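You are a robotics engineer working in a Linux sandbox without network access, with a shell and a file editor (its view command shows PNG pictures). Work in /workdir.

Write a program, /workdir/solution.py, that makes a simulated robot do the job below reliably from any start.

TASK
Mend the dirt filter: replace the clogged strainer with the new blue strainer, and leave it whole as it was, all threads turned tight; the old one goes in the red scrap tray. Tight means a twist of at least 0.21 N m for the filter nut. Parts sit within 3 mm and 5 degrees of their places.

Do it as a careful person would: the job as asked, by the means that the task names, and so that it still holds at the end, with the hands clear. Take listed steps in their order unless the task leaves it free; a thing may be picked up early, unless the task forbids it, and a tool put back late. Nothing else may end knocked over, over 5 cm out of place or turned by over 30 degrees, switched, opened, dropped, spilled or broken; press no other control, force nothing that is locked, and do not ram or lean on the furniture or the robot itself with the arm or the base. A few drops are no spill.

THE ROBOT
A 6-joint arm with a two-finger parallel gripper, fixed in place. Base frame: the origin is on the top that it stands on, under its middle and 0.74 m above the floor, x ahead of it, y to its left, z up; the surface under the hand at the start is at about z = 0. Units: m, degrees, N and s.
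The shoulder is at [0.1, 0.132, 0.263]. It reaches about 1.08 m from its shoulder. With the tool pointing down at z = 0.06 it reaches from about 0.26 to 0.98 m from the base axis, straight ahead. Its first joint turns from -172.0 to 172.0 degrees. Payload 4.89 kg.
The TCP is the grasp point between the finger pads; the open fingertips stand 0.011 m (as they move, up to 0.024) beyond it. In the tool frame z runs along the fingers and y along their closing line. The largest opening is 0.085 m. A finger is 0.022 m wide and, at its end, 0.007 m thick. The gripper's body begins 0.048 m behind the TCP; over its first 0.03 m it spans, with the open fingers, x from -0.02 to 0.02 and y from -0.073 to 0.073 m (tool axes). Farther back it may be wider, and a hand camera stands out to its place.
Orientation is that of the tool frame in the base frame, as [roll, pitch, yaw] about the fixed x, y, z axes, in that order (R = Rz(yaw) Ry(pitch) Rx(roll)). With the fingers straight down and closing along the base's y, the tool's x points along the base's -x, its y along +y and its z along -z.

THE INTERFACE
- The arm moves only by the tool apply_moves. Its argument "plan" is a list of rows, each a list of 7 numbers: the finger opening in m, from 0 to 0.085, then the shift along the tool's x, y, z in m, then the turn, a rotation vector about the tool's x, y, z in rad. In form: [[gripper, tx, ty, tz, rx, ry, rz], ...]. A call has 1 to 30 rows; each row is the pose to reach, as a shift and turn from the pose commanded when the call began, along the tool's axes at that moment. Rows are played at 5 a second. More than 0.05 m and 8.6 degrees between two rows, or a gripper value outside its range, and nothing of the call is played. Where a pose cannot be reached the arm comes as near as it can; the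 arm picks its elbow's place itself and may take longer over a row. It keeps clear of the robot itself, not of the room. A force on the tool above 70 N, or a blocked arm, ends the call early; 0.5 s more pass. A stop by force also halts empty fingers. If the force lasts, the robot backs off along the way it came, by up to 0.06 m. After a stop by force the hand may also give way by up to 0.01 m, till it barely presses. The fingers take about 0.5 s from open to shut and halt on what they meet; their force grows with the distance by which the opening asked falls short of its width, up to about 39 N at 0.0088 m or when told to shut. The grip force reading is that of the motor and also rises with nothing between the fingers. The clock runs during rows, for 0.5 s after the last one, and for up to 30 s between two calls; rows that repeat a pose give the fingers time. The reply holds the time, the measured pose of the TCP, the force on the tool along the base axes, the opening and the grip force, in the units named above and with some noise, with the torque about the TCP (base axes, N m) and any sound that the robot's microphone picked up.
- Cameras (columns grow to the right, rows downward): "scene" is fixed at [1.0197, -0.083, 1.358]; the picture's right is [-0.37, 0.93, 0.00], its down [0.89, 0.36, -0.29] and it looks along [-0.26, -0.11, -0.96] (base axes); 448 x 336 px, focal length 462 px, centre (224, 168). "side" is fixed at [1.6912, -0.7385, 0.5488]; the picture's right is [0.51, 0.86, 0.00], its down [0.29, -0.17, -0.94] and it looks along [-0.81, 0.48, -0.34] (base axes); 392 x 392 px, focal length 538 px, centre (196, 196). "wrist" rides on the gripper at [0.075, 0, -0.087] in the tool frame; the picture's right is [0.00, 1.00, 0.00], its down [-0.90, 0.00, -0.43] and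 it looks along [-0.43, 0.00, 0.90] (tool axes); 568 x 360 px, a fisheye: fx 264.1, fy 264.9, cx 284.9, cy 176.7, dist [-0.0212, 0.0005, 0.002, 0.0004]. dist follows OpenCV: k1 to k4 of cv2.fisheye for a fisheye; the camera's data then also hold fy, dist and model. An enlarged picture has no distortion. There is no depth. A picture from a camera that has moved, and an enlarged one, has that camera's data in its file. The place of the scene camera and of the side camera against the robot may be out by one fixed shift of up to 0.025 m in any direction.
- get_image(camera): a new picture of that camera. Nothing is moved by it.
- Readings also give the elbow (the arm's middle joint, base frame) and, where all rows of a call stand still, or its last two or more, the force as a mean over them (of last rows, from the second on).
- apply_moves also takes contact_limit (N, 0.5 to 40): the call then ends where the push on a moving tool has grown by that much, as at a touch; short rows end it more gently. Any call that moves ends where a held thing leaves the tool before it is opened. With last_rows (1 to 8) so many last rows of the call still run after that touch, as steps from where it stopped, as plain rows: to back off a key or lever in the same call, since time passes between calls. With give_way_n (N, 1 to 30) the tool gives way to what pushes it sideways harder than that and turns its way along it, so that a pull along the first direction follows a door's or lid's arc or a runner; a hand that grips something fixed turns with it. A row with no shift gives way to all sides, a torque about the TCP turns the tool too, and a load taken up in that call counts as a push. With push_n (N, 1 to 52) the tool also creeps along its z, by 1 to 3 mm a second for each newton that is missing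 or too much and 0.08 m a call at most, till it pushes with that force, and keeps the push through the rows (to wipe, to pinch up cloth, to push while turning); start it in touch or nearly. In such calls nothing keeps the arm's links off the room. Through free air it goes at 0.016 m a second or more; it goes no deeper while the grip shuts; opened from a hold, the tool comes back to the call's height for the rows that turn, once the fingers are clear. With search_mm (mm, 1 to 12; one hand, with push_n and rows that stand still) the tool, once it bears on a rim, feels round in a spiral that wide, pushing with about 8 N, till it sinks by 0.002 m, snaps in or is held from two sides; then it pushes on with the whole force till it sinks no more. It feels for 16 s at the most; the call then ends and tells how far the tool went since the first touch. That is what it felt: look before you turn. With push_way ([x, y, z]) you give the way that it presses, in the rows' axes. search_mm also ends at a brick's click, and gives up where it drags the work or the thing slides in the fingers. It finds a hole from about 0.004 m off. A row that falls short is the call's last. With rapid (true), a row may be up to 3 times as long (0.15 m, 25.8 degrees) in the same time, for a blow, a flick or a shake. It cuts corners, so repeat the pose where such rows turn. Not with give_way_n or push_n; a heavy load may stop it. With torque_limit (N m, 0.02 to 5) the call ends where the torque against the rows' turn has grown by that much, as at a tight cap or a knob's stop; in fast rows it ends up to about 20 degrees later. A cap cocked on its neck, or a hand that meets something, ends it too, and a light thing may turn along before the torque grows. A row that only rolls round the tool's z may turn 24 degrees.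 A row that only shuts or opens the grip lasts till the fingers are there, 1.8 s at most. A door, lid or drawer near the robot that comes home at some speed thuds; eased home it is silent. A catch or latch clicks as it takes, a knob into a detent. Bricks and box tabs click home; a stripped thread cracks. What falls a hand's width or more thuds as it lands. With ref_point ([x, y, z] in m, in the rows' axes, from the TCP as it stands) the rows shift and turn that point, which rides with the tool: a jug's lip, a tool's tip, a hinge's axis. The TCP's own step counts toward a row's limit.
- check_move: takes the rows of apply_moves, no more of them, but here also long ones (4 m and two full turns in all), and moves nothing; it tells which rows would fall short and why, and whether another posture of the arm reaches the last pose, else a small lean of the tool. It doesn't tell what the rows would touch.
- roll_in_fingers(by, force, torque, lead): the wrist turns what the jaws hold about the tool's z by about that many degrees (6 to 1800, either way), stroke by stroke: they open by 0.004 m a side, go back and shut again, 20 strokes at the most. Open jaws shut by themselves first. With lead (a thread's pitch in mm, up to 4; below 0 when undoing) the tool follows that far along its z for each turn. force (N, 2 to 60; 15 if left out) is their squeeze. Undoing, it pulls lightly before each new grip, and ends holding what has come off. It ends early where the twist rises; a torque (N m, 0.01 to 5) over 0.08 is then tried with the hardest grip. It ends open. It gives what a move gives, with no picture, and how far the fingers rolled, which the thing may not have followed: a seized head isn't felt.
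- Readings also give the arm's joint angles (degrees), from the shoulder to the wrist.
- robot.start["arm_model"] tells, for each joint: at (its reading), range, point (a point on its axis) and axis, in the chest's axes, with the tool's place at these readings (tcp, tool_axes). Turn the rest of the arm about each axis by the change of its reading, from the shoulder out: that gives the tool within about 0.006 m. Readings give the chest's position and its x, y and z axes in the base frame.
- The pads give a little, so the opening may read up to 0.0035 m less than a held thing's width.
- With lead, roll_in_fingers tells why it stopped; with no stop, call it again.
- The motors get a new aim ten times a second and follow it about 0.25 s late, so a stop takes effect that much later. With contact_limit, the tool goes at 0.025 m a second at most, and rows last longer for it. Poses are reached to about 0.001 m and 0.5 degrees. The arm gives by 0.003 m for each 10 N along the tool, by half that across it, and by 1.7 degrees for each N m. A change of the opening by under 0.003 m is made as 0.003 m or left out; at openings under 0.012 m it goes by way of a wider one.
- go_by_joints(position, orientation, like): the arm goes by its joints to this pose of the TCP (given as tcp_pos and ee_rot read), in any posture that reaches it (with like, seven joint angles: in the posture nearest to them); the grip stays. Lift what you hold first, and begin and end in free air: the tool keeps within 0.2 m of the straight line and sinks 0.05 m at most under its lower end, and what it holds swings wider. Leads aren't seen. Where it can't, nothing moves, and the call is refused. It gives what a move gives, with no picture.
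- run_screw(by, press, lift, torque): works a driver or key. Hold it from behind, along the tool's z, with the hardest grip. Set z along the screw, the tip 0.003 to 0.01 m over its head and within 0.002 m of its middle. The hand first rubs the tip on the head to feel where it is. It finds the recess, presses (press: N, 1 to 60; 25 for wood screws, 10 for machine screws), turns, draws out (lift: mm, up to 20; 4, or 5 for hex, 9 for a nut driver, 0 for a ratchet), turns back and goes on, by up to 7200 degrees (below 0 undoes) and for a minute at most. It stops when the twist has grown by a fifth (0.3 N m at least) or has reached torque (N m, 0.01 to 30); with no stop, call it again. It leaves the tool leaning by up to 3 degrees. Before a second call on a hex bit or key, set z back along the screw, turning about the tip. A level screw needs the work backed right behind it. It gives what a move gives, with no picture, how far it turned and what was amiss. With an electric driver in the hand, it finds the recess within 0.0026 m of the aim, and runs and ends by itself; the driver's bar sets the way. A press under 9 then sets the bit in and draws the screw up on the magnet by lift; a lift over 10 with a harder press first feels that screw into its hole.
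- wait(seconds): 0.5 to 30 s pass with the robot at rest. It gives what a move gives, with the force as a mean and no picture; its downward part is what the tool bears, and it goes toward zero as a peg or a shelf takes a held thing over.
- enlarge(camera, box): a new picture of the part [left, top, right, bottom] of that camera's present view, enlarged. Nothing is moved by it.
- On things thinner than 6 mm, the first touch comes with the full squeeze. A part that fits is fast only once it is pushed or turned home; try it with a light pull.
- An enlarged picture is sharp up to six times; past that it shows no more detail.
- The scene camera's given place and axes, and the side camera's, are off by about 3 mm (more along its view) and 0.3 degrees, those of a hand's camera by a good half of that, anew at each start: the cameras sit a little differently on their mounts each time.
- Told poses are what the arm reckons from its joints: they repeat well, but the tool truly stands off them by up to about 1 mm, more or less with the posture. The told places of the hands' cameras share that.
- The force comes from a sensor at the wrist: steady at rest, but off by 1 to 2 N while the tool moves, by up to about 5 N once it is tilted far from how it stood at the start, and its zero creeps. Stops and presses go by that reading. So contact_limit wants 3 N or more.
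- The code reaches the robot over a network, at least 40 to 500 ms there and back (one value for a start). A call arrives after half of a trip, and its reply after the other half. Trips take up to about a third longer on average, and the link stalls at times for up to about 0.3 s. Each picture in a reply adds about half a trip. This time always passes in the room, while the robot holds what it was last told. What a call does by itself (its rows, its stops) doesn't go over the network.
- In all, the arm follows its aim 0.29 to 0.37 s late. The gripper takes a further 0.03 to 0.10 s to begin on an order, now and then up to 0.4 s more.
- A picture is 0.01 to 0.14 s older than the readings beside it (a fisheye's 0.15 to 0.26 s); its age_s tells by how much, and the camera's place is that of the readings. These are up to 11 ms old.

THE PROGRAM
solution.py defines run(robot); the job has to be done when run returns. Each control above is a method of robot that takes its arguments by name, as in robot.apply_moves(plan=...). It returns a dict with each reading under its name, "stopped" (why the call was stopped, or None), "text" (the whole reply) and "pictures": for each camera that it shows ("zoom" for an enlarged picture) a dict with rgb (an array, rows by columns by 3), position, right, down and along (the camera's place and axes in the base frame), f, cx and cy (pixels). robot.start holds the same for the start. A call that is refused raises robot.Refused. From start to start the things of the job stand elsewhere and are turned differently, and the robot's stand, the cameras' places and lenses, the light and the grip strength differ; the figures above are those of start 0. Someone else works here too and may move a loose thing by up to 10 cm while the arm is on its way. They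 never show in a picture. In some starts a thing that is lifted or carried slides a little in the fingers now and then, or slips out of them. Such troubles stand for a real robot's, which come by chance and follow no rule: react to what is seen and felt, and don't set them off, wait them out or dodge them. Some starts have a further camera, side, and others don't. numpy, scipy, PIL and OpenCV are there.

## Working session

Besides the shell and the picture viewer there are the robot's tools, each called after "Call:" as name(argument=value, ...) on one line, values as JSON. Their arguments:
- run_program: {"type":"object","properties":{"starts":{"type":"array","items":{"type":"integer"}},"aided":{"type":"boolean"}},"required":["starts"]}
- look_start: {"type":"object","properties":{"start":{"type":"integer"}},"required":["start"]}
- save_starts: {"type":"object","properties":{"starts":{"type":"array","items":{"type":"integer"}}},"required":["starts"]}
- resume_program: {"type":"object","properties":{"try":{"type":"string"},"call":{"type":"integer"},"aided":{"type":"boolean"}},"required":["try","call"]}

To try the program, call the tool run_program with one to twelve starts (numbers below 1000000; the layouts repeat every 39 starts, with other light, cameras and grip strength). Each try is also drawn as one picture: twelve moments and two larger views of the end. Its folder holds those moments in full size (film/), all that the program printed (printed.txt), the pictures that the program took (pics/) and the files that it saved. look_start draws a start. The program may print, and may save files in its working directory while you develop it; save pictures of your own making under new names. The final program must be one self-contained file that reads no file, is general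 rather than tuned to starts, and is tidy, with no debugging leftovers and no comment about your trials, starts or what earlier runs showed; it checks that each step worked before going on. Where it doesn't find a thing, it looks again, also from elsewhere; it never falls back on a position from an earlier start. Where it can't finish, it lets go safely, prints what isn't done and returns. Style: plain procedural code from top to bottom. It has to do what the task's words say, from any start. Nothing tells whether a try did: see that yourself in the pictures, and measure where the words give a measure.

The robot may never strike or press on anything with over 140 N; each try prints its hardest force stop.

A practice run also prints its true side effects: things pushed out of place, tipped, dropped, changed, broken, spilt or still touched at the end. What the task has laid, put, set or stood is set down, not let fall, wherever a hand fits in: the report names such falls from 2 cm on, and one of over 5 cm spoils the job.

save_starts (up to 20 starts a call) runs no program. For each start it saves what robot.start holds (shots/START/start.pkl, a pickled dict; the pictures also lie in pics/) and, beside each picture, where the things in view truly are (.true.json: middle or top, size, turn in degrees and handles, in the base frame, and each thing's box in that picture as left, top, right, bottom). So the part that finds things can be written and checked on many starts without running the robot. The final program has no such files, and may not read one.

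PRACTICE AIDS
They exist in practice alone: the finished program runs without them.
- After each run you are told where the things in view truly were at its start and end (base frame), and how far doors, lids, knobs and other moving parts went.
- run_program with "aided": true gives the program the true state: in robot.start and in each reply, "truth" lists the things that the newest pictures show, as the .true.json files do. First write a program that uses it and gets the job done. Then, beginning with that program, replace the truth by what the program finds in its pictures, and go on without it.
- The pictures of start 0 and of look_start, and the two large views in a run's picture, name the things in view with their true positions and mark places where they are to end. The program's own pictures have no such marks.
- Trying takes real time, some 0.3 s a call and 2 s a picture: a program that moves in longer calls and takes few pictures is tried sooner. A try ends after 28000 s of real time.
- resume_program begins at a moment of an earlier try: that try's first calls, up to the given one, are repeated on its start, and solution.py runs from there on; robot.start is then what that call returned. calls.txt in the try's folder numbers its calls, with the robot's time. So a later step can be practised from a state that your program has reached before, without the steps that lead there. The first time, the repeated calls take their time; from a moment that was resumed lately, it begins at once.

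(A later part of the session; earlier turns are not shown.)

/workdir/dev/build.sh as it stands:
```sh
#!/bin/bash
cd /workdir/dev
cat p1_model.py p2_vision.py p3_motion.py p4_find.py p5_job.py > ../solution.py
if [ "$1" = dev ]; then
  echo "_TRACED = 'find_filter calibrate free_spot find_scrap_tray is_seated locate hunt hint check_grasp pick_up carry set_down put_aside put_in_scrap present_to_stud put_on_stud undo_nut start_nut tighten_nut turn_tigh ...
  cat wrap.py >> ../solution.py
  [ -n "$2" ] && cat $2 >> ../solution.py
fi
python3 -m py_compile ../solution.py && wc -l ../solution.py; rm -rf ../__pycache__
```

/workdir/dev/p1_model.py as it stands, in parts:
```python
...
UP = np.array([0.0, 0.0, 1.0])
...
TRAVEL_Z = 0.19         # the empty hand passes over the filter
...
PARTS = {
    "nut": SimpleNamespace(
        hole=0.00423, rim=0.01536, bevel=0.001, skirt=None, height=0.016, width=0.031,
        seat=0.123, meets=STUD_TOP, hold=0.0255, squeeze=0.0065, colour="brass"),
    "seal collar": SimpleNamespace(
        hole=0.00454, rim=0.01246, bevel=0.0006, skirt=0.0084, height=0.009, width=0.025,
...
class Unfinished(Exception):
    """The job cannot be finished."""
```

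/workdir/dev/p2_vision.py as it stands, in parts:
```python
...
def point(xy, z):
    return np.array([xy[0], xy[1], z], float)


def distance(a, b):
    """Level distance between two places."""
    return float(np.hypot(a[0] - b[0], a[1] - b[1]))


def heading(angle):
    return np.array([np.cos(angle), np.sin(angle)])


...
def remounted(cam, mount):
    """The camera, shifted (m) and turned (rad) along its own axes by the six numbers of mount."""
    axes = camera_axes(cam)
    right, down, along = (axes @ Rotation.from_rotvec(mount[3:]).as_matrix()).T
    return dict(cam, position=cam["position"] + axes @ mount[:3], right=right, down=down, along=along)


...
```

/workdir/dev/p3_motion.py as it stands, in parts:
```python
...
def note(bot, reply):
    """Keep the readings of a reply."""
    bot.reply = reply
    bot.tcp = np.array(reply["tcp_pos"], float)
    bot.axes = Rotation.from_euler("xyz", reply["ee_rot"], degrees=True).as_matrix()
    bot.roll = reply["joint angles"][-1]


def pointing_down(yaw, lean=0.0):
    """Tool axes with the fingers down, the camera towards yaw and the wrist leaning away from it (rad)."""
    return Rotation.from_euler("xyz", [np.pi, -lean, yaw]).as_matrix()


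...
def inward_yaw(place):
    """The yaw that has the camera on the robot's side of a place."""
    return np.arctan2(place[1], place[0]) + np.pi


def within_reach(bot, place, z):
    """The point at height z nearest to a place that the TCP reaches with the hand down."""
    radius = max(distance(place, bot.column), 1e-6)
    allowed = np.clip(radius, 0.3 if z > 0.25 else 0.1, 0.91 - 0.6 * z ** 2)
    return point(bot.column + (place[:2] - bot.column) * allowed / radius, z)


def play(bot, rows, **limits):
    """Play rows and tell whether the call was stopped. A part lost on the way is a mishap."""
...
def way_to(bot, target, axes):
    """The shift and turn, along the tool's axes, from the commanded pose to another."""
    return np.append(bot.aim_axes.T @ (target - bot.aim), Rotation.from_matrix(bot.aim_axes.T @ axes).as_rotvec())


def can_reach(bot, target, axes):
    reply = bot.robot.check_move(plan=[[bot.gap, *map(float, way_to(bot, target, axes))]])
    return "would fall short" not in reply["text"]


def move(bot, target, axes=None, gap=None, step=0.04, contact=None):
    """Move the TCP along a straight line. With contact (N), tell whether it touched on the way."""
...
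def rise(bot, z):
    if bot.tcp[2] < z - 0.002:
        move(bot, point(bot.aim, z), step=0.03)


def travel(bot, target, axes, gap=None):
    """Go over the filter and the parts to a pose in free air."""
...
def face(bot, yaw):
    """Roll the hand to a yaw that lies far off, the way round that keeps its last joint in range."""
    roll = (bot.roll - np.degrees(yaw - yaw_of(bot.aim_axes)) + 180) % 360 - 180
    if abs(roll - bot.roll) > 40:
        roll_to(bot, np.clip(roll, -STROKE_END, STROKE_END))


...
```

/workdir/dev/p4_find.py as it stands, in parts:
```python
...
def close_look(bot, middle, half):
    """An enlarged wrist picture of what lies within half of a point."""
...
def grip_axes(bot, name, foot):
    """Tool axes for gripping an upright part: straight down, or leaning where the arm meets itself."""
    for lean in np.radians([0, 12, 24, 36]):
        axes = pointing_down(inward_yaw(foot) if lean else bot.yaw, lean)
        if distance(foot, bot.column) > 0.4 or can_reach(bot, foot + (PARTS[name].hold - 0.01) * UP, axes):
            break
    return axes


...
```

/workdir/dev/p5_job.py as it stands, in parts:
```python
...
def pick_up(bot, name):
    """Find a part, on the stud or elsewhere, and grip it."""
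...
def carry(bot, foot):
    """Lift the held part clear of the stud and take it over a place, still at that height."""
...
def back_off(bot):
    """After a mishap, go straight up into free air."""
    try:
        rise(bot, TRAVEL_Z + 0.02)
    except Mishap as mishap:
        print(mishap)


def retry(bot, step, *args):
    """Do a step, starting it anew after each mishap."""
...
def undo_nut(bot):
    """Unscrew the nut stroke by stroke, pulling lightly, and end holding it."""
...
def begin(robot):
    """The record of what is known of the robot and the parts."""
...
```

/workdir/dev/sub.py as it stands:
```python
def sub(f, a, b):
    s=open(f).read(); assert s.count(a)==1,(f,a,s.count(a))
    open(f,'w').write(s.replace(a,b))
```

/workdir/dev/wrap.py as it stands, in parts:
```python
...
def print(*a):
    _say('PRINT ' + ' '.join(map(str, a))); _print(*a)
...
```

```bash
cd /workdir && for s in 1 3 5 6 7 8 9 11 12 13; do echo "== $s wiggles: $(grep -c ' n=10 ' runs/012_start$s/log.txt)"; awk '/> turn_tight/{on=1; s=""} on&&/Tz=/{match($0,/Tz=[-0-9.]+/); s=s" "substr($0,RSTART+3,RLENGTH-3)} /< turn_tight|> is_seated/{if(on)print s; on=0}' runs/012_start$s/log.txt; done; sed -n '/> put_on_stud/,$p' runs/012_start9/log.txt | cut -c1-260 | head -90
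```

```text
== 1 wiggles: 2
 0.01 -0.02 0.24 0.29 0.36 0.44 0.01
== 3 wiggles: 2
 0.02 0.22 0.29 0.42 0.03
== 5 wiggles: 1
 -0.05 0.06 0.27 0.23 0.41 0.01
== 6 wiggles: 1
 0.12 0.28 0.39 -0.01
== 7 wiggles: 2
 0.0 0.07 0.23 0.28 0.27 0.42 0.0
== 8 wiggles: 1
 0.09 0.08 0.03 0.13 0.22 0.36 0.47 -0.01
== 9 wiggles: 4
 -0.08 0.19 0.26 0.29 0.33 0.42 0.02
== 11 wiggles: 3
 0.0 -0.01 0.17 0.24 0.29 0.34 0.42 0.0
== 12 wiggles: 1
 0.0 -0.11 0.1 0.25 0.31 0.45 0.01
== 13 wiggles: 2
 0.0 -0.08 -0.05 0.17 0.2 0.25 0.31 0.38 0.0
> put_on_stud ['blue strainer']
> present_to_stud ['blue strainer']
> carry [array([ 0.4938, -0.0874])]
  #160 t=267.4 n=6 p=[0.2779, 0.0957, 0.1925] r=[180.0, -12.2, -161.4] j7=-22.9 F=[0.0, 1.6, -0.2] Tz=0.03 g=0.036 ff=21.1 
  #161 t=270.3 n=10 p=[0.4947, -0.0865, 0.1917] r=[180.0, -12.2, -161.4] j7=-42.1 F=[-0.8, 1.4, -0.1] Tz=0.06 g=0.036 ff=20.8 
> check_grasp []
  #163 enlarge {'camera': 'wrist', 'box': [211, 165, 351, 305]} [('blue strainer', [0.494, -0.087, 0.167], 0)]
    ring (array([ 0.494 , -0.0863,  0.1892]), array([-0.3, -0. ]), 0.95)
< check_grasp True {'top': array([-0.    ,  0.    ,  0.0025]), 'axis': array([ 0.2107,  0.    , -0.9776])}
  #164 t=276.9 n=18 p=[0.4948, -0.0868, 0.1057] r=[180.0, -12.2, -161.4] j7=-42.1 F=[-0.4, 1.1, 0.0] Tz=0.04 g=0.036 ff=20.9 
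< present_to_stud -2.8163301106778613 
  #165 t=278.9 n=5 p=[0.495, -0.0867, 0.093] r=[180.0, -12.2, -161.4] j7=-42.1 F=[-0.3, 1.9, 1.1] Tz=0.07 g=0.036 ff=21.1 ["stopped in row 5: the force on the tool changed by as much as was asked; the commanded pose now lies on the row's line, as far along as 
  #166 t=280.3 n=1 p=[0.495, -0.0867, 0.0929] r=[180.0, -12.2, -161.4] j7=-42.1 F=[-0.43, 1.86, 0.61] Tz=0.06 g=0.0508 ff=0.0 
> is_seated ['blue strainer']
  #167 t=281.9 n=3 p=[0.4931, -0.0874, 0.1751] r=[-179.9, 0.0, -161.4] j7=-47.6 F=[0.0, 0.2, 0.0] Tz=-0.01 g=0.0548 ff=0.1 
  #169 enlarge {'camera': 'wrist', 'box': [240, 121, 327, 208]} [('blue strainer', [0.494, -0.087, 0.069], 0)]
    ring (array([ 0.4948, -0.087 ,  0.0913]), array([-0., -0.]), 1.0)
< is_seated True 
> pick_up ['ring magnet']
> locate ['ring magnet']
  #170 t=285.0 n=1 p=[0.4932, -0.0874, 0.1902] r=[-179.8, -0.1, -161.4] j7=-47.6 F=[-0.1, 0.7, 0.2] Tz=-0.01 g=0.0548 ff=0.0 
  #171 t=286.6 n=3 p=[0.4932, -0.0874, 0.1901] r=[179.9, 0.2, 148.0] j7=2.9 F=[-0.6, 0.3, -0.2] Tz=0.01 g=0.0548 ff=0.1 
  #172 t=288.8 n=6 p=[0.5875, 0.1259, 0.1905] r=[-180.0, 0.2, 169.9] j7=9.2 F=[-0.3, 0.4, -0.1] Tz=-0.01 g=0.0588 ff=0.0 
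  #173 t=290.4 n=3 p=[0.5881, 0.1252, 0.1056] r=[179.8, 0.0, 169.9] j7=9.1 F=[0.3, 0.4, 0.0] Tz=0.02 g=0.0588 ff=0.1 
  #175 enlarge {'camera': 'wrist', 'box': [236, 109, 334, 207]} 
    ring (array([0.5887, 0.1254, 0.0111]), array([ 0., -0.]), 1.0)
< locate [ 0.5887  0.1254 -0.0009] 
  #176 t=293.8 n=2 p=[0.588, 0.1257, 0.0413] r=[179.8, 0.0, 169.9] j7=9.1 F=[-0.2, 1.1, 0.3] Tz=0.03 g=0.0588 ff=0.0 
  #177 t=295.5 n=4 p=[0.5892, 0.1251, 0.0258] r=[179.8, 0.1, 169.9] j7=9.1 F=[0.0, 0.8, 0.4] Tz=0.02 g=0.0588 ff=0.0 
  #178 t=296.9 n=1 p=[0.5891, 0.1251, 0.0258] r=[179.8, 0.1, 169.9] j7=9.0 F=[-0.1, 0.6, 0.58] Tz=0.02 g=0.036 ff=31.0 
> put_on_stud ['ring magnet']
> present_to_stud ['ring magnet']
> carry [array([ 0.4938, -0.0874])]
  #179 t=299.1 n=6 p=[0.5885, 0.1256, 0.1706] r=[179.8, 0.1, 169.9] j7=9.1 F=[0.2, 0.8, -0.9] Tz=0.0 g=0.036 ff=32.0 
  #180 t=301.6 n=8 p=[0.4937, -0.0873, 0.1712] r=[179.8, 0.1, 169.9] j7=-19.0 F=[-0.4, 0.8, -1.1] Tz=0.01 g=0.036 ff=31.6 
> check_grasp []
  #182 enlarge {'camera': 'wrist', 'box': [218, 150, 353, 285]} [('ring magnet', [0.493, -0.087, 0.151], 0)]
    ring (array([ 0.4936, -0.0875,  0.1556]), array([0.2, 0. ]), 0.99)
< check_grasp True {'top': array([-0.    , -0.0001,  0.0152]), 'axis': array([-0.0008,  0.0024, -1.    ])}
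  #183 t=305.1 n=2 p=[0.4936, -0.0873, 0.1635] r=[179.8, 0.1, 169.9] j7=-19.0 F=[-0.6, 0.6, -0.7] Tz=0.02 g=0.036 ff=31.6 
< present_to_stud 2.9650241395385906 
  #184 t=307.2 n=13 p=[0.4939, -0.0873, 0.1451] r=[179.8, 0.1, 169.9] j7=-19.0 F=[0.6, 0.9, -1.0] Tz=0.0 g=0.036 ff=31.1 ["stopped in row 7: the force on the tool changed by as much as was asked; the commanded pose now lies on the row's line, as far along as t
  #185 t=310.2 n=10 p=[0.4937, -0.0878, 0.1439] r=[179.8, 0.1, 169.9] j7=-19.1 F=[0.6, 0.9, -0.6] Tz=0.01 g=0.036 ff=32.0 
  #186 t=313.0 n=8 p=[0.4942, -0.0875, 0.1177] r=[179.8, 0.1, 169.9] j7=-19.0 F=[0.0, 0.3, 0.5] Tz=0.02 g=0.036 ff=32.1 ["stopped in row 8: the force on the tool changed by as much as was asked; the commanded pose now lies on the row's line, as far along as th
  #187 t=314.3 n=1 p=[0.4941, -0.0875, 0.1176] r=[179.8, 0.1, 169.9] j7=-19.0 F=[-0.12, 0.56, 0.05] Tz=0.02 g=0.0512 ff=0.0 
> is_seated ['ring magnet']
  #188 t=315.7 n=2 p=[0.4939, -0.087, 0.1755] r=[-179.7, -0.1, 169.9] j7=-18.7 F=[-0.2, 1.1, -0.7] Tz=0.0 g=0.0552 ff=0.1 
  #190 enlarge {'camera': 'wrist', 'box': [236, 122, 333, 219]} [('ring magnet', [0.493, -0.087, 0.098], 0)]
    ring (array([ 0.4939, -0.0873,  0.1031]), array([-0.,  0.]), 0.98)
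< is_seated True 
> pick_up ['bowl']
> locate ['bowl']
  #191 t=318.8 n=1 p=[0.4938, -0.0871, 0.1896] r=[-179.7, -0.2, 169.9] j7=-18.7 F=[0.0, 0.6, -0.3] Tz=0.01 g=0.0552 ff=0.1 
  #192 t=320.6 n=4 p=[0.6467, -0.0401, 0.1883] r=[-179.6, -0.4, 169.9] j7=-6.8 F=[-0.2, 0.3, 0.4] Tz=0.02 g=0.0792 ff=0.0 
  #193 t=322.0 n=2 p=[0.6469, -0.0403, 0.1166] r=[179.8, -0.1, 169.9] j7=-7.1 F=[-0.6, 0.9, 0.1] Tz=0.01 g=0.0792 ff=0.1 
  #195 enlarge {'camera': 'wrist', 'box': [209, 105, 360, 256]} 
    ring (array([ 0.647 , -0.0405,  0.0672]), array([ 0., -0.]), 0.99)
< locate [ 0.647  -0.0405 -0.0008] 
  #196 t=325.2 n=1 p=[0.647, -0.0406, 0.0968] r=[179.8, -0.1, 169.9] j7=-7.1 F=[-0.2, 0.6, 0.4] Tz=0.02 g=0.0792 ff=0.0 
  #197 t=327.7 n=8 p=[0.6469, -0.0404, 0.0607] r=[179.8, -0.1, 169.9] j7=-7.1 F=[-0.4, 0.7, 0.1] Tz=0.02 g=0.0792 ff=0.1 
  #198 t=329.7 n=1 p=[0.6469, -0.0404, 0.0611] r=[179.8, 0.0, 169.9] j7=-7.1 F=[-0.24, 0.83, 0.64] Tz=0.01 g=0.0548 ff=27.6 
> put_on_stud ['bowl']
> present_to_stud ['bowl']
> carry [array([ 0.4938, -0.0874])]
  #199 t=331.9 n=6 p=[0.6464, -0.0401, 0.2064] r=[179.8, 0.0, 169.9] j7=-7.1 F=[-0.1, 0.9, -1.1] Tz=0.01 g=0.0548 ff=27.7 
  #200 t=334.1 n=6 p=[0.4937, -0.0876, 0.206] r=[179.8, 0.0, 169.9] j7=-19.1 F=[-0.5, 0.4, -0.8] Tz=-0.01 g=0.0548 ff=27.5 
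> check_grasp []
  #202 enlarge {'camera': 'wrist', 'box': [189, 141, 383, 335]} [('filter bowl', [0.493, -0.087, 0.179], 0)]
    ring (array([ 0.4938, -0.0875,  0.2117]), array([0.2, 0. ]), 0.93)
< check_grasp True {'top': array([-0.   ,  0.   , -0.006]), 'axis': array([ 0.0008,  0.0024, -1.    ])}
  #203 t=340.2 n=15 p=[0.4937, -0.0874, 0.1339] r=[179.8, 0.0, 169.9] j7=-19.0 F=[-0.3, 0.5, -0.5] Tz=0.03 g=0.0548 ff=27.5 
< present_to_stud 2.9650179286929186 
  #204 t=342.8 n=8 p=[0.4939, -0.0873, 0.1068] r=[179.8, 0.0, 169.9] j7=-19.0 F=[-0.5, 0.9, 1.6] Tz=0.03 g=0.0548 ff=28.0 ["stopped in row 8: the force on the tool changed by as much as was asked; the commanded pose now lies on the row's line, as far along as 
  #205 t=344.2 n=1 p=[0.4938, -0.0873, 0.1068] r=[179.8, 0.0, 169.9] j7=-19.0 F=[-0.39, 0.67, 0.25] Tz=0.03 g=0.0712 ff=0.0 
> is_seated ['bowl']
  #206 t=346.2 n=2 p=[0.4939, -0.0872, 0.175] r=[-179.8, -0.2, 169.9] j7=-18.7 F=[0.0, 0.8, -0.6] Tz=0.01 g=0.0752 ff=0.1 
  #208 enlarge {'camera': 'wrist', 'box': [220, 110, 349, 239]} [('filter bowl', [0.493, -0.087, 0.08], 0)]
    ring (array([ 0.4937, -0.0871,  0.1129]), array([0., 0.]), 0.96)
< is_seated True 
> pick_up ['seal collar']
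> locate ['seal collar']
  #209 t=349.3 n=1 p=[0.4937, -0.087, 0.1898] r=[-179.8, -0.2, 169.9] j7=-18.7 F=[0.0, 0.8, -0.3] Tz=-0.02 g=0.0752 ff=0.0 
  #210 t=351.4 n=5 p=[0.5988, 0.036, 0.1899] r=[-179.7, -0.2, 169.9] j7=-0.4 F=[0.0, 0.5, -0.1] Tz=0.03 g=0.0492 ff=0.2 
  #211 t=353.0 n=3 p=[0.599, 0.0355, 0.1045] r=[-180.0, 0.1, 169.9] j7=-0.5 F=[0.3, 0.7, -0.4] Tz=0.02 g=0.0492 ff=0.2 
  #213 enlarge {'camera': 'wrist', 'box': [244, 115, 325, 196]} 
    ring (array([0.5987, 0.0356, 0.0078]), array([ 0., -0.]), 1.0)
< locate [ 0.5987  0.0356 -0.0012] 
  #214 t=356.4 n=2 p=[0.5988, 0.0352, 0.0375] r=[-180.0, 0.1, 169.9] j7=-0.6 F=[-0.3, 0.2, -0.1] Tz=0.02 g=0.0492 ff=0.0 
  #215 t=357.9 n=3 p=[0.5989, 0.0352, 0.0245] r=[179.9, 0.2, 169.9] j7=-0.6 F=[0.0, 0.5, 0.3] Tz=0.02 g=0.0492 ff=0.1 
  #216 t=360.3 n=1 p=[0.5988, 0.0353, 0.0246] r=[-180.0, 0.2, 169.9] j7=-0.6 F=[-0.25, 0.75, 0.64] Tz=0.02 g=0.0248 ff=21.7 
```

```bash
cd /workdir && python3 - <<'E'
import sys; sys.path.insert(0,'dev')
from sub import sub
sub('dev/p3_motion.py','''def can_reach(bot, target, axes):
    reply = bot.robot.check_move(plan=[[bot.gap, *map(float, way_to(bot, target, axes))]])
    return "would fall short" not in reply["text"]
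''','''def can_reach(bot, target, axes):
    """Whether the arm gets from here to over a pose and down to it."""
    plan = [[bot.gap, *map(float, way_to(bot, place, axes))] for place in (point(target, TRAVEL_Z), target)]
    return "would fall short" not in bot.robot.check_move(plan=plan)["text"]
''')
sub('dev/p4_find.py','''    """Tool axes for gripping an upright part: straight down, or leaning where the arm meets itself."""
    for lean in np.radians([0, 12, 24, 36]):
        axes = pointing_down(inward_yaw(foot) if lean else bot.yaw, lean)
        if distance(foot, bot.column) > 0.4 or can_reach(bot, foot + (PARTS[name].hold - 0.01) * UP, axes):
            break
    return axes
''','''    """Tool axes for gripping an upright part: straight down, or leaning where the arm would meet its stand."""
    target = foot + (PARTS[name].hold - 0.01) * UP
    if distance(foot, bot.stud) < 0.13 or can_reach(bot, target, pointing_down(bot.yaw)):
        return pointing_down(bot.yaw)
    travel(bot, point(bot.stud, max(bot.tcp[2], TRAVEL_Z)), pointing_down(bot.yaw))
    for lean in np.radians([0, 12, 24, 36, 45]):
        for turn in np.radians([60, 30, 0, 90, -30]):
            axes = pointing_down(inward_yaw(foot) + turn, lean)
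            if can_reach(bot, target, axes):
                return axes
    raise Unfinished(f"the {name} is out of reach")
''')
E
cat > dev/x3.py <<'E'
_NAMES = {'nut': 'filter nut', 'bowl': 'filter bowl'}
def _run(robot):
    import pickle
    bot = begin(robot)
    rng = np.random.default_rng(int(abs(bot.tcp[0] * 1e4) + abs(bot.tcp[1] * 1e7)))
    retry(bot, find_filter)
    spot = retry(bot, free_spot)
    retry(bot, calibrate)
    data = []
    def truth_of(reply, name):
        return next((t for t in reply.get('truth', []) if t['name'] == _NAMES.get(name, name)), None)
    def drop(name, start, way, reach):
        carry(bot, point(start, 0))
        gap = bot.gap; bot.held = None
        n = int(reach / 0.025) + 1
        rows = [[gap, *bot.aim_axes.T @ point(way * reach * k / n, 0), 0, 0, 0] for k in range(1, n + 1)]
        rows += [[gap + 0.016, *bot.aim_axes.T @ point(way * (reach + 0.003 * k), 0), 0, 0, 0] for k in (1, 2, 3)]
        play(bot, rows)
        rise(bot, 0.21)
        entry = dict(name=name, reach=reach, stud=bot.stud, views=[], yaw=bot.yaw)
        t = None
        for z, off in ((0.3, 0.0), (0.3, 0.1)):
            travel(bot, point(bot.stud + off * way, z), pointing_down(bot.yaw), gap=0.085)
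            note(bot, robot.wait(seconds=0.5))
            r = robot.get_image(camera='wrist'); t = truth_of(r, name) or t
            entry['views'].append(('wide', remounted(r['pictures']['wrist'], bot.mount)))
            if t: break
        entry['truth'] = t; entry['all'] = r['truth']
        print(name, round(reach, 3), t and {k: v for k, v in t.items() if k not in ('box', 'name', 'size')}, t and round(distance(t['centre'], bot.stud), 3))
        if t:
            c = np.array(t['centre'])
            out = np.arctan2(*(c[:2] - bot.stud)[::-1])
            for turn in (0, 1.2, -1.2):
                travel(bot, within_reach(bot, c, 0.17), pointing_down(out + turn), gap=0.085)
                entry['views'].append(('zoom', close_look(bot, c, 0.06)))
        data.append(entry)
        pickle.dump(data, open('drops.pkl', 'wb'))
    for name in ('nut', 'seal collar', 'bowl', 'ring magnet', 'clogged strainer', 'blue strainer'):
        try:
            if name == 'nut':
                undo_nut(bot); move(bot, bot.aim + 0.012 * UP); face(bot, bot.yaw)
            else:
                if name != 'blue strainer': bot.places[name] = point(bot.stud, PARTS[name].seat)
                pick_up(bot, name)
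            way = heading(bot.yaw + rng.uniform(-3.0, 0.2))
            if name == 'blue strainer':
                way = (bot.tcp[:2] - bot.stud) / distance(bot.tcp, bot.stud)
                drop(name, bot.stud + way * 0.005, way, rng.choice([0.02, 0.04, 0.06, 0.09, 0.16]))
            else:
                drop(name, bot.stud, way, rng.uniform(0.012, 0.06))
        except (Mishap, Unfinished) as e:
            print(name, e); back_off(bot)
E
dev/build.sh dev x3.py
```

```text
1083 ../solution.py
```

Call:
run_program(starts=[40,42,43,44,46,49,51,53,54,55,56,57], aided=true)

```text
start 40: the program ran to its end; ended at 242 s after 187 calls; force stops 0; side effects: df old was dropped, not set down; picture: runs/014_start40/film.png
truly, at the start (base frame, m): filter head middle [0.607, -0.089, 0.066], turned 133.0 degrees; blue strainer middle [0.368, 0.099, 0.027], turned 144.0 degrees; filter bowl middle [0.607, -0.089, 0.08], turned 133.0 degrees; seal collar middle [0.607, -0.089, 0.118], turned 133.0 degrees; filter nut middle [0.607, -0.089, 0.131], turned 133.0 degrees; scrap top [0.892, -0.276, 0.004], turned 141.0 degrees; spares tray middle [0.368, 0.099, 0.007], turned 144.0 degrees; dirt filter leaflet middle [0.34, -0.204, 0.133], turned 156.0 degrees
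truly, at the end (base frame, m): 
nut 0.034 {'centre': [0.46, 0.057, 0.008], 'yaw': 21.0, 'tilt': 180, 'foot_top_z': [0.0, 0.016]} 0.208
seal collar 0.056 {'centre': [0.697, -0.05, 0.005], 'yaw': -7.0, 'tilt': 180, 'foot_top_z': [0.0, 0.009]} 0.097
bowl 0.053 {'centre': [0.776, 0.069, 0.034], 'yaw': 148.0, 'tilt': 180, 'foot_top_z': [0.0, 0.068]} 0.231
ring magnet 0.019 None None
clogged strainer 0.053 None None
blue strainer 0.02 None None

start 42: the program ran to its end; ended at 467 s after 461 calls; force stops 0; side effects: none; picture: runs/014_start42/film.png
truly, at the start (base frame, m): filter head middle [0.45, -0.19, 0.066], turned 127.0 degrees; blue strainer middle [0.3, -0.016, 0.027], turned 119.0 degrees; filter bowl middle [0.45, -0.19, 0.08], turned 127.0 degrees; seal collar middle [0.45, -0.19, 0.118], turned 127.0 degrees; filter nut middle [0.45, -0.19, 0.131], turned 127.0 degrees; scrap top [0.711, -0.463, 0.004], turned 129.0 degrees; spares tray middle [0.3, -0.016, 0.007], turned 119.0 degrees; dirt filter leaflet middle [0.291, -0.394, 0.133], turned 127.0 degrees
truly, at the end (base frame, m): filter head middle [0.45, -0.19, 0.066], turned 127.0 degrees; blue strainer middle [0.325, -0.252, 0.017], turned 42.0 degrees; filter bowl middle [0.457, -0.187, 0.1], turned 124.0 degrees; seal collar middle [0.715, -0.115, 0.005], turned -50.0 degrees; filter nut middle [0.4, -0.179, 0.018], turned 41.0 degrees; clogged strainer middle [0.449, -0.19, 0.069], turned 127.0 degrees; scrap top [0.711, -0.463, 0.004], turned 129.0 degrees; dirt filter leaflet middle [0.291, -0.394, 0.133], turned 127.0 degrees; spares tray middle [0.3, -0.016, 0.007], turned 119.0 degrees
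nut 0.045 {'centre': [0.4, -0.179, 0.018], 'yaw': 40.0, 'tilt': 0, 'foot_top_z': [0.01, 0.026]} 0.052
seal collar 0.041 {'centre': [0.715, -0.115, 0.005], 'yaw': -50.0, 'tilt': 0, 'foot_top_z': [0.0, 0.009]} 0.275
bowl 0.014 {'centre': [0.457, -0.187, 0.1], 'yaw': 124.0, 'tilt': 22, 'foot_top_z': [0.055, 0.145]} 0.007
ring magnet the ring magnet was not found
clogged strainer the clogged strainer was not found
blue strainer 0.06 {'centre': [0.325, -0.252, 0.017], 'yaw': 42.0, 'tilt': 90, 'foot_top_z': [-0.008, 0.043]} 0.14

start 43: the program ran to its end; ended at 330 s after 244 calls; force stops 0; side effects: df seal on the floor; df old was dropped, not set down; picture: runs/014_start43/film.png
truly, at the start (base frame, m): filter head middle [0.253, -0.534, 0.066], turned 157.0 degrees; blue strainer middle [0.01, -0.355, 0.027], turned 124.0 degrees; filter bowl middle [0.253, -0.534, 0.08], turned 157.0 degrees; seal collar middle [0.253, -0.534, 0.118], turned 157.0 degrees; filter nut middle [0.253, -0.534, 0.131], turned 157.0 degrees; scrap top [0.522, -0.755, 0.004], turned 137.0 degrees; spares tray middle [0.01, -0.355, 0.007], turned 124.0 degrees; dirt filter leaflet middle [0.092, -0.764, 0.133], turned 130.0 degrees
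truly, at the end (base frame, m): filter head middle [0.253, -0.534, 0.066], turned 157.0 degrees; blue strainer middle [0.22, -0.43, 0.018], turned -115.0 degrees; ring magnet middle [0.274, -0.265, 0.006], turned -144.0 degrees; filter bowl middle [0.345, -0.687, 0.028], turned -34.0 degrees; seal collar middle [0.555, 0.241, -0.728], turned 82.0 degrees; filter nut middle [0.287, -0.48, 0.013], turned 57.0 degrees; clogged strainer middle [0.198, -0.378, 0.023], turned -125.0 degrees; scrap top [0.525, -0.757, 0.004], turned 138.0 degrees; spares tray middle [0.01, -0.355, 0.007], turned 124.0 degrees; dirt filter leaflet middle [0.092, -0.764, 0.133], turned 130.0 degrees
nut 0.02 {'centre': [0.287, -0.48, 0.013], 'yaw': 57.0, 'tilt': 157, 'foot_top_z': [-0.001, 0.028]} 0.063
seal collar 0.022 {'centre': [0.555, 0.241, -0.728], 'yaw': 82.0, 'tilt': 90, 'foot_top_z': [-0.745, -0.712]} 0.831
bowl 0.016 {'centre': [0.345, -0.687, 0.028], 'yaw': -34.0, 'tilt': 90, 'foot_top_z': [-0.01, 0.065]} 0.178
ring magnet 0.044 {'centre': [0.274, -0.265, 0.006], 'yaw': -144.0, 'tilt': 180, 'foot_top_z': [0.0, 0.012]} 0.27
clogged strainer 0.028 {'centre': [0.197, -0.382, 0.023], 'yaw': -125.0, 'tilt': 180, 'foot_top_z': [0.0, 0.046]} 0.162
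blue strainer 0.09 {'centre': [0.22, -0.43, 0.018], 'yaw': -115.0, 'tilt': 90, 'foot_top_z': [-0.007, 0.043]} 0.109

start 44: the program ran to its end; ended at 246 s after 161 calls; force stops 0; side effects: df old was dropped, not set down; picture: runs/014_start44/film.png
truly, at the start (base frame, m): filter head middle [0.509, 0.0, 0.066], turned 167.0 degrees; blue strainer middle [0.27, 0.114, 0.027], turned 143.0 degrees; filter bowl middle [0.509, 0.0, 0.08], turned 167.0 degrees; seal collar middle [0.509, 0.0, 0.118], turned 167.0 degrees; filter nut middle [0.509, 0.0, 0.131], turned 167.0 degrees; scrap top [0.801, -0.255, 0.004], turned 140.0 degrees; spares tray middle [0.27, 0.114, 0.007], turned 143.0 degrees; dirt filter leaflet middle [0.328, -0.254, 0.133], turned 127.0 degrees
truly, at the end (base frame, m): 
nut 0.049 None None
seal collar 0.042 None None
bowl 0.048 None None
ring magnet 0.046 None None
clogged strainer 0.022 None None
blue strainer 0.04 None None

start 46: the program ran to its end; ended at 696 s after 472 calls; force stops 0; side effects: none; picture: runs/014_start46/film.png
truly, at the start (base frame, m): filter head middle [0.002, 0.544, 0.066], turned -116.0 degrees; blue strainer middle [-0.064, 0.334, 0.027], turned -115.0 degrees; filter bowl middle [0.002, 0.544, 0.08], turned -116.0 degrees; seal collar middle [0.002, 0.544, 0.118], turned -116.0 degrees; filter nut middle [0.002, 0.544, 0.131], turned -116.0 degrees; scrap top [0.275, 0.864, 0.004], turned -128.0 degrees; dirt filter leaflet middle [0.226, 0.379, 0.133], turned -128.0 degrees; spares tray middle [-0.064, 0.334, 0.007], turned -115.0 degrees
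truly, at the end (base frame, m): filter head middle [0.002, 0.544, 0.066], turned -116.0 degrees; blue strainer middle [0.068, 0.406, 0.018], turned -66.0 degrees; filter bowl middle [0.0, 0.545, 0.103], turned -116.0 degrees; seal collar middle [-0.07, 0.57, 0.005], turned -90.0 degrees; filter nut middle [-0.036, 0.608, 0.015], turned 57.0 degrees; clogged strainer middle [0.002, 0.543, 0.069], turned -116.0 degrees; scrap top [0.275, 0.864, 0.004], turned -128.0 degrees; dirt filter leaflet middle [0.226, 0.379, 0.133], turned -128.0 degrees; spares tray middle [-0.064, 0.333, 0.007], turned -115.0 degrees
nut 0.037 {'centre': [-0.032, 0.605, 0.015], 'yaw': 21.0, 'tilt': 72, 'foot_top_z': [-0.008, 0.037]} 0.07
seal collar 0.013 {'centre': [-0.009, 0.56, 0.119], 'yaw': 175.0, 'tilt': 180, 'foot_top_z': [0.114, 0.123]} 0.02
bowl 0.014 {'centre': [0.0, 0.545, 0.103], 'yaw': -116.0, 'tilt': 14, 'foot_top_z': [0.061, 0.145]} 0.003
ring magnet the ring magnet was not found
clogged strainer the clogged strainer was not found
blue strainer 0.09 {'centre': [0.068, 0.406, 0.018], 'yaw': -66.0, 'tilt': 90, 'foot_top_z': [-0.005, 0.041]} 0.152

start 49: the program ran to its end; ended at 255 s after 163 calls; force stops 0; side effects: df seal on the floor; df old was dropped, not set down; picture: runs/014_start49/film.png
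truly, at the start (base frame, m): filter head middle [0.617, -0.056, 0.066], turned 159.0 degrees; blue strainer middle [0.394, 0.077, 0.027], turned 134.0 degrees; filter bowl middle [0.617, -0.056, 0.08], turned 159.0 degrees; seal collar middle [0.617, -0.056, 0.118], turned 159.0 degrees; filter nut middle [0.617, -0.056, 0.131], turned 159.0 degrees; scrap top [0.897, -0.267, 0.004], turned 141.0 degrees; spares tray middle [0.394, 0.077, 0.007], turned 134.0 degrees; dirt filter leaflet middle [0.327, -0.205, 0.133], turned 132.0 degrees
truly, at the end (base frame, m): 
nut 0.015 {'centre': [0.692, 0.258, 0.015], 'yaw': -133.0, 'tilt': 90, 'foot_top_z': [-0.006, 0.036]} 0.323
seal collar 0.015 None None
bowl 0.036 None None
ring magnet 0.042 None None
clogged strainer 0.024 None None
blue strainer 0.09 None None

start 51: the program ran to its end; ended at 291 s after 212 calls; force stops 0; side effects: df old was dropped, not set down; df nut was dropped, not set down; df bowl was dropped, not set down; df magnet was dropped, not set down; picture: runs/014_start51/film.png
truly, at the start (base frame, m): filter head middle [0.267, -0.464, 0.066], turned 127.0 degrees; blue strainer middle [0.067, -0.327, 0.027], turned 123.0 degrees; filter bowl middle [0.267, -0.464, 0.08], turned 127.0 degrees; seal collar middle [0.267, -0.464, 0.118], turned 127.0 degrees; filter nut middle [0.267, -0.464, 0.131], turned 127.0 degrees; scrap top [0.525, -0.74, 0.004], turned 132.0 degrees; dirt filter leaflet middle [-0.028, -0.543, 0.133], turned 143.0 degrees; spares tray middle [0.067, -0.327, 0.007], turned 123.0 degrees
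truly, at the end (base frame, m): filter head middle [0.267, -0.464, 0.066], turned 127.0 degrees; blue strainer middle [0.094, -0.305, 0.027], turned 122.0 degrees; ring magnet middle [0.445, -0.45, 0.006], turned 135.0 degrees; filter bowl middle [0.558, -0.35, 0.028], turned 107.0 degrees; seal collar middle [0.505, -0.607, 0.005], turned 159.0 degrees; filter nut middle [0.335, -0.391, 0.008], turned 151.0 degrees; clogged strainer middle [0.305, -0.397, 0.02], turned -169.0 degrees; scrap top [0.525, -0.74, 0.004], turned 132.0 degrees; spares tray middle [0.066, -0.327, 0.007], turned 123.0 degrees; dirt filter leaflet middle [-0.028, -0.543, 0.133], turned 143.0 degrees
nut 0.031 {'centre': [0.327, -0.4, 0.008], 'yaw': 93.0, 'tilt': 0, 'foot_top_z': [0.0, 0.016]} 0.089
seal collar 0.025 {'centre': [0.505, -0.607, 0.005], 'yaw': 159.0, 'tilt': 180, 'foot_top_z': [0.0, 0.009]} 0.278
bowl 0.016 {'centre': [0.558, -0.35, 0.028], 'yaw': 107.0, 'tilt': 90, 'foot_top_z': [-0.011, 0.066]} 0.314
ring magnet 0.034 {'centre': [0.445, -0.45, 0.006], 'yaw': 135.0, 'tilt': 0, 'foot_top_z': [0.0, 0.012]} 0.179
clogged strainer 0.046 {'centre': [0.305, -0.397, 0.02], 'yaw': -169.0, 'tilt': 94, 'foot_top_z': [-0.007, 0.046]} 0.079
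blue strainer the blue strainer slipped out of the fingers

start 53: the program ran to its end; ended at 455 s after 416 calls; force stops 0; side effects: none; picture: runs/014_start53/film.png
truly, at the start (base frame, m): filter head middle [0.581, -0.053, 0.066], turned 113.0 degrees; blue strainer middle [0.359, 0.039, 0.027], turned 154.0 degrees; filter bowl middle [0.581, -0.053, 0.08], turned 113.0 degrees; seal collar middle [0.581, -0.053, 0.118], turned 113.0 degrees; filter nut middle [0.581, -0.053, 0.131], turned 113.0 degrees; scrap top [0.847, -0.372, 0.004], turned 135.0 degrees; dirt filter leaflet middle [0.377, -0.316, 0.133], turned 124.0 degrees
truly, at the end (base frame, m): filter head middle [0.581, -0.053, 0.066], turned 113.0 degrees; blue strainer middle [0.494, -0.03, 0.023], turned 170.0 degrees; ring magnet middle [0.581, -0.053, 0.102], turned 105.0 degrees; filter bowl middle [0.604, -0.033, 0.123], turned 46.0 degrees; seal collar middle [0.594, 0.224, 0.005], turned 135.0 degrees; filter nut middle [0.509, -0.064, 0.008], turned 87.0 degrees; clogged strainer middle [0.58, -0.057, 0.072], turned 105.0 degrees; scrap top [0.847, -0.372, 0.004], turned 135.0 degrees; spares tray middle [0.359, 0.039, 0.007], turned 154.0 degrees; dirt filter leaflet middle [0.377, -0.316, 0.133], turned 124.0 degrees
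nut 0.051 {'centre': [0.509, -0.064, 0.008], 'yaw': 87.0, 'tilt': 0, 'foot_top_z': [0.0, 0.016]} 0.073
seal collar 0.034 {'centre': [0.594, 0.224, 0.005], 'yaw': 135.0, 'tilt': 0, 'foot_top_z': [0.0, 0.009]} 0.277
bowl 0.03 {'centre': [0.58, -0.027, 0.124], 'yaw': 78.0, 'tilt': 54, 'foot_top_z': [0.079, 0.17]} 0.026
ring magnet the ring magnet was not found
clogged strainer the clogged strainer was not found
blue strainer 0.09 {'centre': [0.494, -0.03, 0.023], 'yaw': 170.0, 'tilt': 0, 'foot_top_z': [0.0, 0.046]} 0.09

start 54: the program ran to its end; ended at 315 s after 233 calls; force stops 0; side effects: df old was dropped, not set down; df nut was dropped, not set down; df bowl was dropped, not set down; df magnet was dropped, not set down; picture: runs/014_start54/film.png
truly, at the start (base frame, m): filter head middle [0.23, -0.523, 0.066], turned 116.0 degrees; blue strainer middle [0.019, -0.411, 0.027], turned 137.0 degrees; filter bowl middle [0.23, -0.523, 0.08], turned 116.0 degrees; seal collar middle [0.23, -0.523, 0.118], turned 116.0 degrees; filter nut middle [0.23, -0.523, 0.131], turned 116.0 degrees; scrap top [0.505, -0.769, 0.004], turned 137.0 degrees; dirt filter leaflet middle [0.062, -0.715, 0.133], turned 143.0 degrees
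truly, at the end (base frame, m): filter head middle [0.23, -0.523, 0.066], turned 116.0 degrees; blue strainer middle [0.016, -0.525, 0.018], turned 167.0 degrees; ring magnet middle [0.251, -0.458, 0.016], turned 72.0 degrees; filter bowl middle [0.374, -0.46, 0.034], turned 113.0 degrees; seal collar middle [0.397, -0.414, 0.012], turned -112.0 degrees; filter nut middle [0.412, -0.498, 0.015], turned -80.0 degrees; scrap top [0.505, -0.769, 0.004], turned 137.0 degrees; spares tray middle [0.019, -0.411, 0.007], turned 137.0 degrees; dirt filter leaflet middle [0.061, -0.715, 0.133], turned 143.0 degrees
nut 0.024 {'centre': [0.412, -0.498, 0.015], 'yaw': -80.0, 'tilt': 90, 'foot_top_z': [-0.006, 0.036]} 0.183
seal collar 0.053 {'centre': [0.397, -0.414, 0.012], 'yaw': -112.0, 'tilt': 90, 'foot_top_z': [-0.005, 0.028]} 0.198
bowl 0.057 {'centre': [0.287, -0.462, 0.039], 'yaw': 111.0, 'tilt': 12, 'foot_top_z': [0.0, 0.078]} 0.082
ring magnet 0.058 {'centre': [0.251, -0.458, 0.016], 'yaw': 72.0, 'tilt': 180, 'foot_top_z': [0.01, 0.022]} 0.067
clogged strainer 0.028 {'centre': [0.118, -0.096, 0.018], 'yaw': 122.0, 'tilt': 90, 'foot_top_z': [-0.006, 0.042]} 0.441
blue strainer 0.09 {'centre': [0.016, -0.525, 0.018], 'yaw': 167.0, 'tilt': 90, 'foot_top_z': [-0.002, 0.038]} 0.215

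start 55: the program ran to its end; ended at 311 s after 220 calls; force stops 0; side effects: df old on the floor; df seal on the floor; df old was dropped, not set down; picture: runs/014_start55/film.png
truly, at the start (base frame, m): filter head middle [0.363, -0.474, 0.066], turned 91.0 degrees; blue strainer middle [0.259, -0.233, 0.027], turned 80.0 degrees; filter bowl middle [0.363, -0.474, 0.08], turned 91.0 degrees; seal collar middle [0.363, -0.474, 0.118], turned 91.0 degrees; filter nut middle [0.363, -0.474, 0.131], turned 91.0 degrees; scrap top [0.293, -0.854, 0.004], turned 88.0 degrees; dirt filter leaflet middle [0.001, -0.516, 0.133], turned 100.0 degrees
truly, at the end (base frame, m): filter head middle [0.363, -0.474, 0.066], turned 91.0 degrees; blue strainer middle [0.161, -0.454, 0.018], turned 177.0 degrees; ring magnet middle [0.127, -0.441, 0.006], turned -1.0 degrees; filter bowl middle [0.642, -0.187, 0.027], turned 50.0 degrees; seal collar middle [1.514, -0.158, -0.735], turned 160.0 degrees; filter nut middle [0.516, -0.169, 0.015], turned -48.0 degrees; scrap top [0.293, -0.854, 0.004], turned 88.0 degrees; dirt filter leaflet middle [0.001, -0.516, 0.133], turned 100.0 degrees; spares tray middle [0.259, -0.234, 0.007], turned 80.0 degrees
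nut 0.044 {'centre': [0.516, -0.169, 0.015], 'yaw': -48.0, 'tilt': 90, 'foot_top_z': [-0.006, 0.036]} 0.342
seal collar 0.013 {'centre': [1.514, -0.158, -0.735], 'yaw': 160.0, 'tilt': 0, 'foot_top_z': [-0.74, -0.731]} 1.194
bowl 0.05 {'centre': [0.642, -0.187, 0.027], 'yaw': 50.0, 'tilt': 88, 'foot_top_z': [-0.008, 0.062]} 0.401
ring magnet 0.043 {'centre': [0.127, -0.441, 0.006], 'yaw': -1.0, 'tilt': 0, 'foot_top_z': [0.0, 0.012]} 0.238
clogged strainer 0.02 {'centre': [0.808, -0.352, -0.722], 'yaw': 107.0, 'tilt': 90, 'foot_top_z': [-0.747, -0.697]} 0.462
blue strainer 0.02 {'centre': [0.161, -0.454, 0.018], 'yaw': 177.0, 'tilt': 90, 'foot_top_z': [-0.007, 0.044]} 0.203

start 56: the program ran to its end; ended at 295 s after 217 calls; force stops 0; side effects: df magnet on the floor; df bowl on the floor; df old was dropped, not set down; df nut was dropped, not set down; df bowl was dropped, not set down; df magnet was dropped, not set down; picture: runs/014_start56/film.png
truly, at the start (base frame, m): filter head middle [0.572, -0.052, 0.066], turned 122.0 degrees; blue strainer middle [0.339, 0.057, 0.027], turned 127.0 degrees; filter bowl middle [0.572, -0.052, 0.08], turned 122.0 degrees; seal collar middle [0.572, -0.052, 0.118], turned 122.0 degrees; filter nut middle [0.572, -0.052, 0.131], turned 122.0 degrees; scrap top [0.818, -0.379, 0.004], turned 132.0 degrees; spares tray middle [0.339, 0.057, 0.007], turned 127.0 degrees
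truly, at the end (base frame, m): filter head middle [0.572, -0.052, 0.066], turned 122.0 degrees; blue strainer middle [0.437, -0.111, 0.018], turned 76.0 degrees; filter bowl middle [-1.365, 0.494, -0.713], turned -19.0 degrees; seal collar middle [0.617, 0.01, 0.005], turned -24.0 degrees; filter nut middle [0.376, -0.14, 0.008], turned 170.0 degrees; clogged strainer middle [0.574, -0.044, 0.075], turned 126.0 degrees; scrap top [0.818, -0.379, 0.004], turned 132.0 degrees; dirt filter leaflet middle [0.289, -0.216, 0.133], turned 120.0 degrees; spares tray middle [0.339, 0.057, 0.007], turned 127.0 degrees
nut 0.059 {'centre': [0.376, -0.14, 0.008], 'yaw': 170.0, 'tilt': 0, 'foot_top_z': [0.0, 0.016]} 0.215
seal collar 0.041 {'centre': [0.617, 0.01, 0.005], 'yaw': -24.0, 'tilt': 0, 'foot_top_z': [0.0, 0.009]} 0.077
bowl 0.037 {'centre': [-0.65, 0.377, -0.712], 'yaw': -10.0, 'tilt': 90, 'foot_top_z': [-0.751, -0.674]} 1.296
ring magnet 0.027 {'centre': [0.837, 0.4, -0.734], 'yaw': -95.0, 'tilt': 180, 'foot_top_z': [-0.74, -0.728]} 0.524
clogged strainer 0.019 {'centre': [0.574, -0.044, 0.075], 'yaw': 126.0, 'tilt': 0, 'foot_top_z': [0.052, 0.098]} 0.008
blue strainer 0.02 {'centre': [0.437, -0.111, 0.018], 'yaw': 76.0, 'tilt': 90, 'foot_top_z': [-0.002, 0.038]} 0.148

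start 57: the program ran to its end; ended at 293 s after 247 calls; force stops 0; side effects: df old was dropped, not set down; df nut was dropped, not set down; df bowl was dropped, not set down; df magnet was dropped, not set down; picture: runs/014_start57/film.png
truly, at the start (base frame, m): filter head middle [0.445, -0.218, 0.066], turned 161.0 degrees; blue strainer middle [0.193, -0.231, 0.027], turned 166.0 degrees; filter bowl middle [0.445, -0.218, 0.08], turned 161.0 degrees; seal collar middle [0.445, -0.218, 0.118], turned 161.0 degrees; filter nut middle [0.445, -0.218, 0.131], turned 161.0 degrees; scrap top [0.838, -0.233, 0.004], turned 174.0 degrees; dirt filter leaflet middle [0.323, -0.494, 0.133], turned -176.0 degrees; spares tray middle [0.193, -0.231, 0.007], turned 166.0 degrees
truly, at the end (base frame, m): filter head middle [0.445, -0.218, 0.066], turned 161.0 degrees; blue strainer middle [0.33, -0.188, 0.023], turned 155.0 degrees; ring magnet middle [0.514, -0.141, 0.006], turned 58.0 degrees; filter bowl middle [0.316, -0.379, 0.027], turned -86.0 degrees; seal collar middle [0.512, -0.107, 0.005], turned 54.0 degrees; filter nut middle [0.482, -0.139, 0.008], turned 53.0 degrees; clogged strainer middle [0.451, -0.089, 0.023], turned 155.0 degrees; scrap top [0.838, -0.233, 0.004], turned 174.0 degrees; spares tray middle [0.192, -0.232, 0.007], turned 166.0 degrees; dirt filter leaflet middle [0.323, -0.494, 0.133], turned -176.0 degrees
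nut 0.041 {'centre': [0.482, -0.139, 0.008], 'yaw': 50.0, 'tilt': 0, 'foot_top_z': [0.0, 0.016]} 0.087
seal collar 0.014 {'centre': [0.51, -0.121, 0.005], 'yaw': 55.0, 'tilt': 0, 'foot_top_z': [0.0, 0.009]} 0.117
bowl 0.04 {'centre': [0.316, -0.379, 0.027], 'yaw': -86.0, 'tilt': 90, 'foot_top_z': [-0.003, 0.058]} 0.206
ring magnet 0.045 {'centre': [0.514, -0.141, 0.006], 'yaw': 58.0, 'tilt': 180, 'foot_top_z': [0.0, 0.012]} 0.103
clogged strainer 0.06 {'centre': [0.451, -0.089, 0.023], 'yaw': 155.0, 'tilt': 0, 'foot_top_z': [0.0, 0.046]} 0.129
blue strainer 0.09 {'centre': [0.33, -0.188, 0.023], 'yaw': 155.0, 'tilt': 0, 'foot_top_z': [0.0, 0.046]} 0.119
```

```bash
cd /workdir; cat > dev/drops.py <<'E'
import pickle,glob,numpy as np
def load():
    out=[]
    for f in sorted(glob.glob('/workdir/runs/014_start*/drops.pkl')):
        for e in pickle.load(open(f,'rb')):
            e['run']=f.split('/')[-2][9:]; out.append(e)
    return out
E
python3 - <<'E'
import sys; sys.path.insert(0,'/workdir/dev')
from drops import *; import cv2
D=[e for e in load() if e['truth'] and e['truth']['centre'][2]>-0.01]
print(len(D), D[0]['views'][-1][1]['rgb'].shape)
for tag,names in (('a',('nut','seal collar')),('b',('ring magnet','bowl')),('c',('clogged strainer','blue strainer'))):
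    cells=[]
    for e in sorted(D,key=lambda e:e['name']):
        if e['name'] in names:
            z=[c for k,c in e['views'] if k=='zoom']
            im=cv2.resize(z[0]['rgb'],(300,300),interpolation=cv2.INTER_AREA).copy()
            cv2.putText(im,f"{e['run']} tilt {e['truth']['tilt']}",(4,16),0,0.55,(255,255,0),2)
            cells.append(im)
    while len(cells)%6: cells.append(cells[0]*0)
    cv2.imwrite(f'/tmp/drop_{tag}.png',np.vstack([np.hstack(cells[i:i+6]) for i in range(0,len(cells),6)])[...,::-1])
E
grep -B6 -A3 "slipped" runs/014_start51/log.txt | cut -c1-300 | head -20; cat runs/014_start44/printed.txt; tail -5 runs/014_start44/log.txt | cut -c1-300
```

```text
46 (568, 568, 3)
< locate [ 0.0663 -0.3279  0.0024] 
  #208 t=284.9 n=1 p=[0.0661, -0.3283, 0.0785] r=[-179.9, -12.2, 161.6] j7=-85.2 F=[-0.3, 0.4, 0.3] Tz=0.0 g=0.0592 ff=0.1 
  #209 t=286.9 n=6 p=[0.066, -0.3283, 0.0501] r=[-179.8, -12.2, 161.6] j7=-85.2 F=[1.0, -0.1, -0.1] Tz=0.01 g=0.0592 ff=0.0 
  #210 t=288.1 n=1 p=[0.066, -0.3282, 0.0502] r=[-179.9, -12.2, 161.7] j7=-85.2 F=[0.76, -0.05, -0.11] Tz=-0.01 g=0.0357 ff=21.9 
> carry [array([ 0.2622, -0.4625,  0.    ])]
  #211 t=289.5 n=6 p=[0.0663, -0.3279, 0.1377] r=[-179.9, -12.2, 161.2] j7=-84.7 F=[0.2, -0.4, -1.0] Tz=-0.03 g=0.0304 ff=0.2 ['stopped in row 4: the held thing left the tool; the commanded pose is now the measured one']
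! carry: Mishap the blue strainer slipped out of the fingers
PRINT blue strainer the blue strainer slipped out of the fingers
> back_off []
  #212 t=290.9 n=3 p=[0.0664, -0.3278, 0.2102] r=[180.0, -12.2, 161.3] j7=-84.7 F=[0.7, -0.4, -0.7] Tz=-0.02 g=0.0304 ff=0.0 
nut 0.049 None None
seal collar 0.042 None None
bowl 0.048 None None
ring magnet 0.046 None None
clogged strainer 0.022 None None
blue strainer 0.04 None None
  #156 t=240.4 n=3 p=[0.509, 0.0002, 0.2996] r=[179.9, -0.3, -179.9] j7=-17.4 F=[-0.2, -0.3, -0.3] Tz=-0.01 g=0.0849 ff=0.0 
  #158 get_image {'camera': 'wrist'} 
  #159 t=243.7 n=3 p=[0.4187, 0.044, 0.2994] r=[-180.0, 0.0, -179.9] j7=-14.9 F=[0.0, -0.3, 0.1] Tz=0.0 g=0.0849 ff=0.0 
  #161 get_image {'camera': 'wrist'} 
PRINT blue strainer 0.04 None None
```

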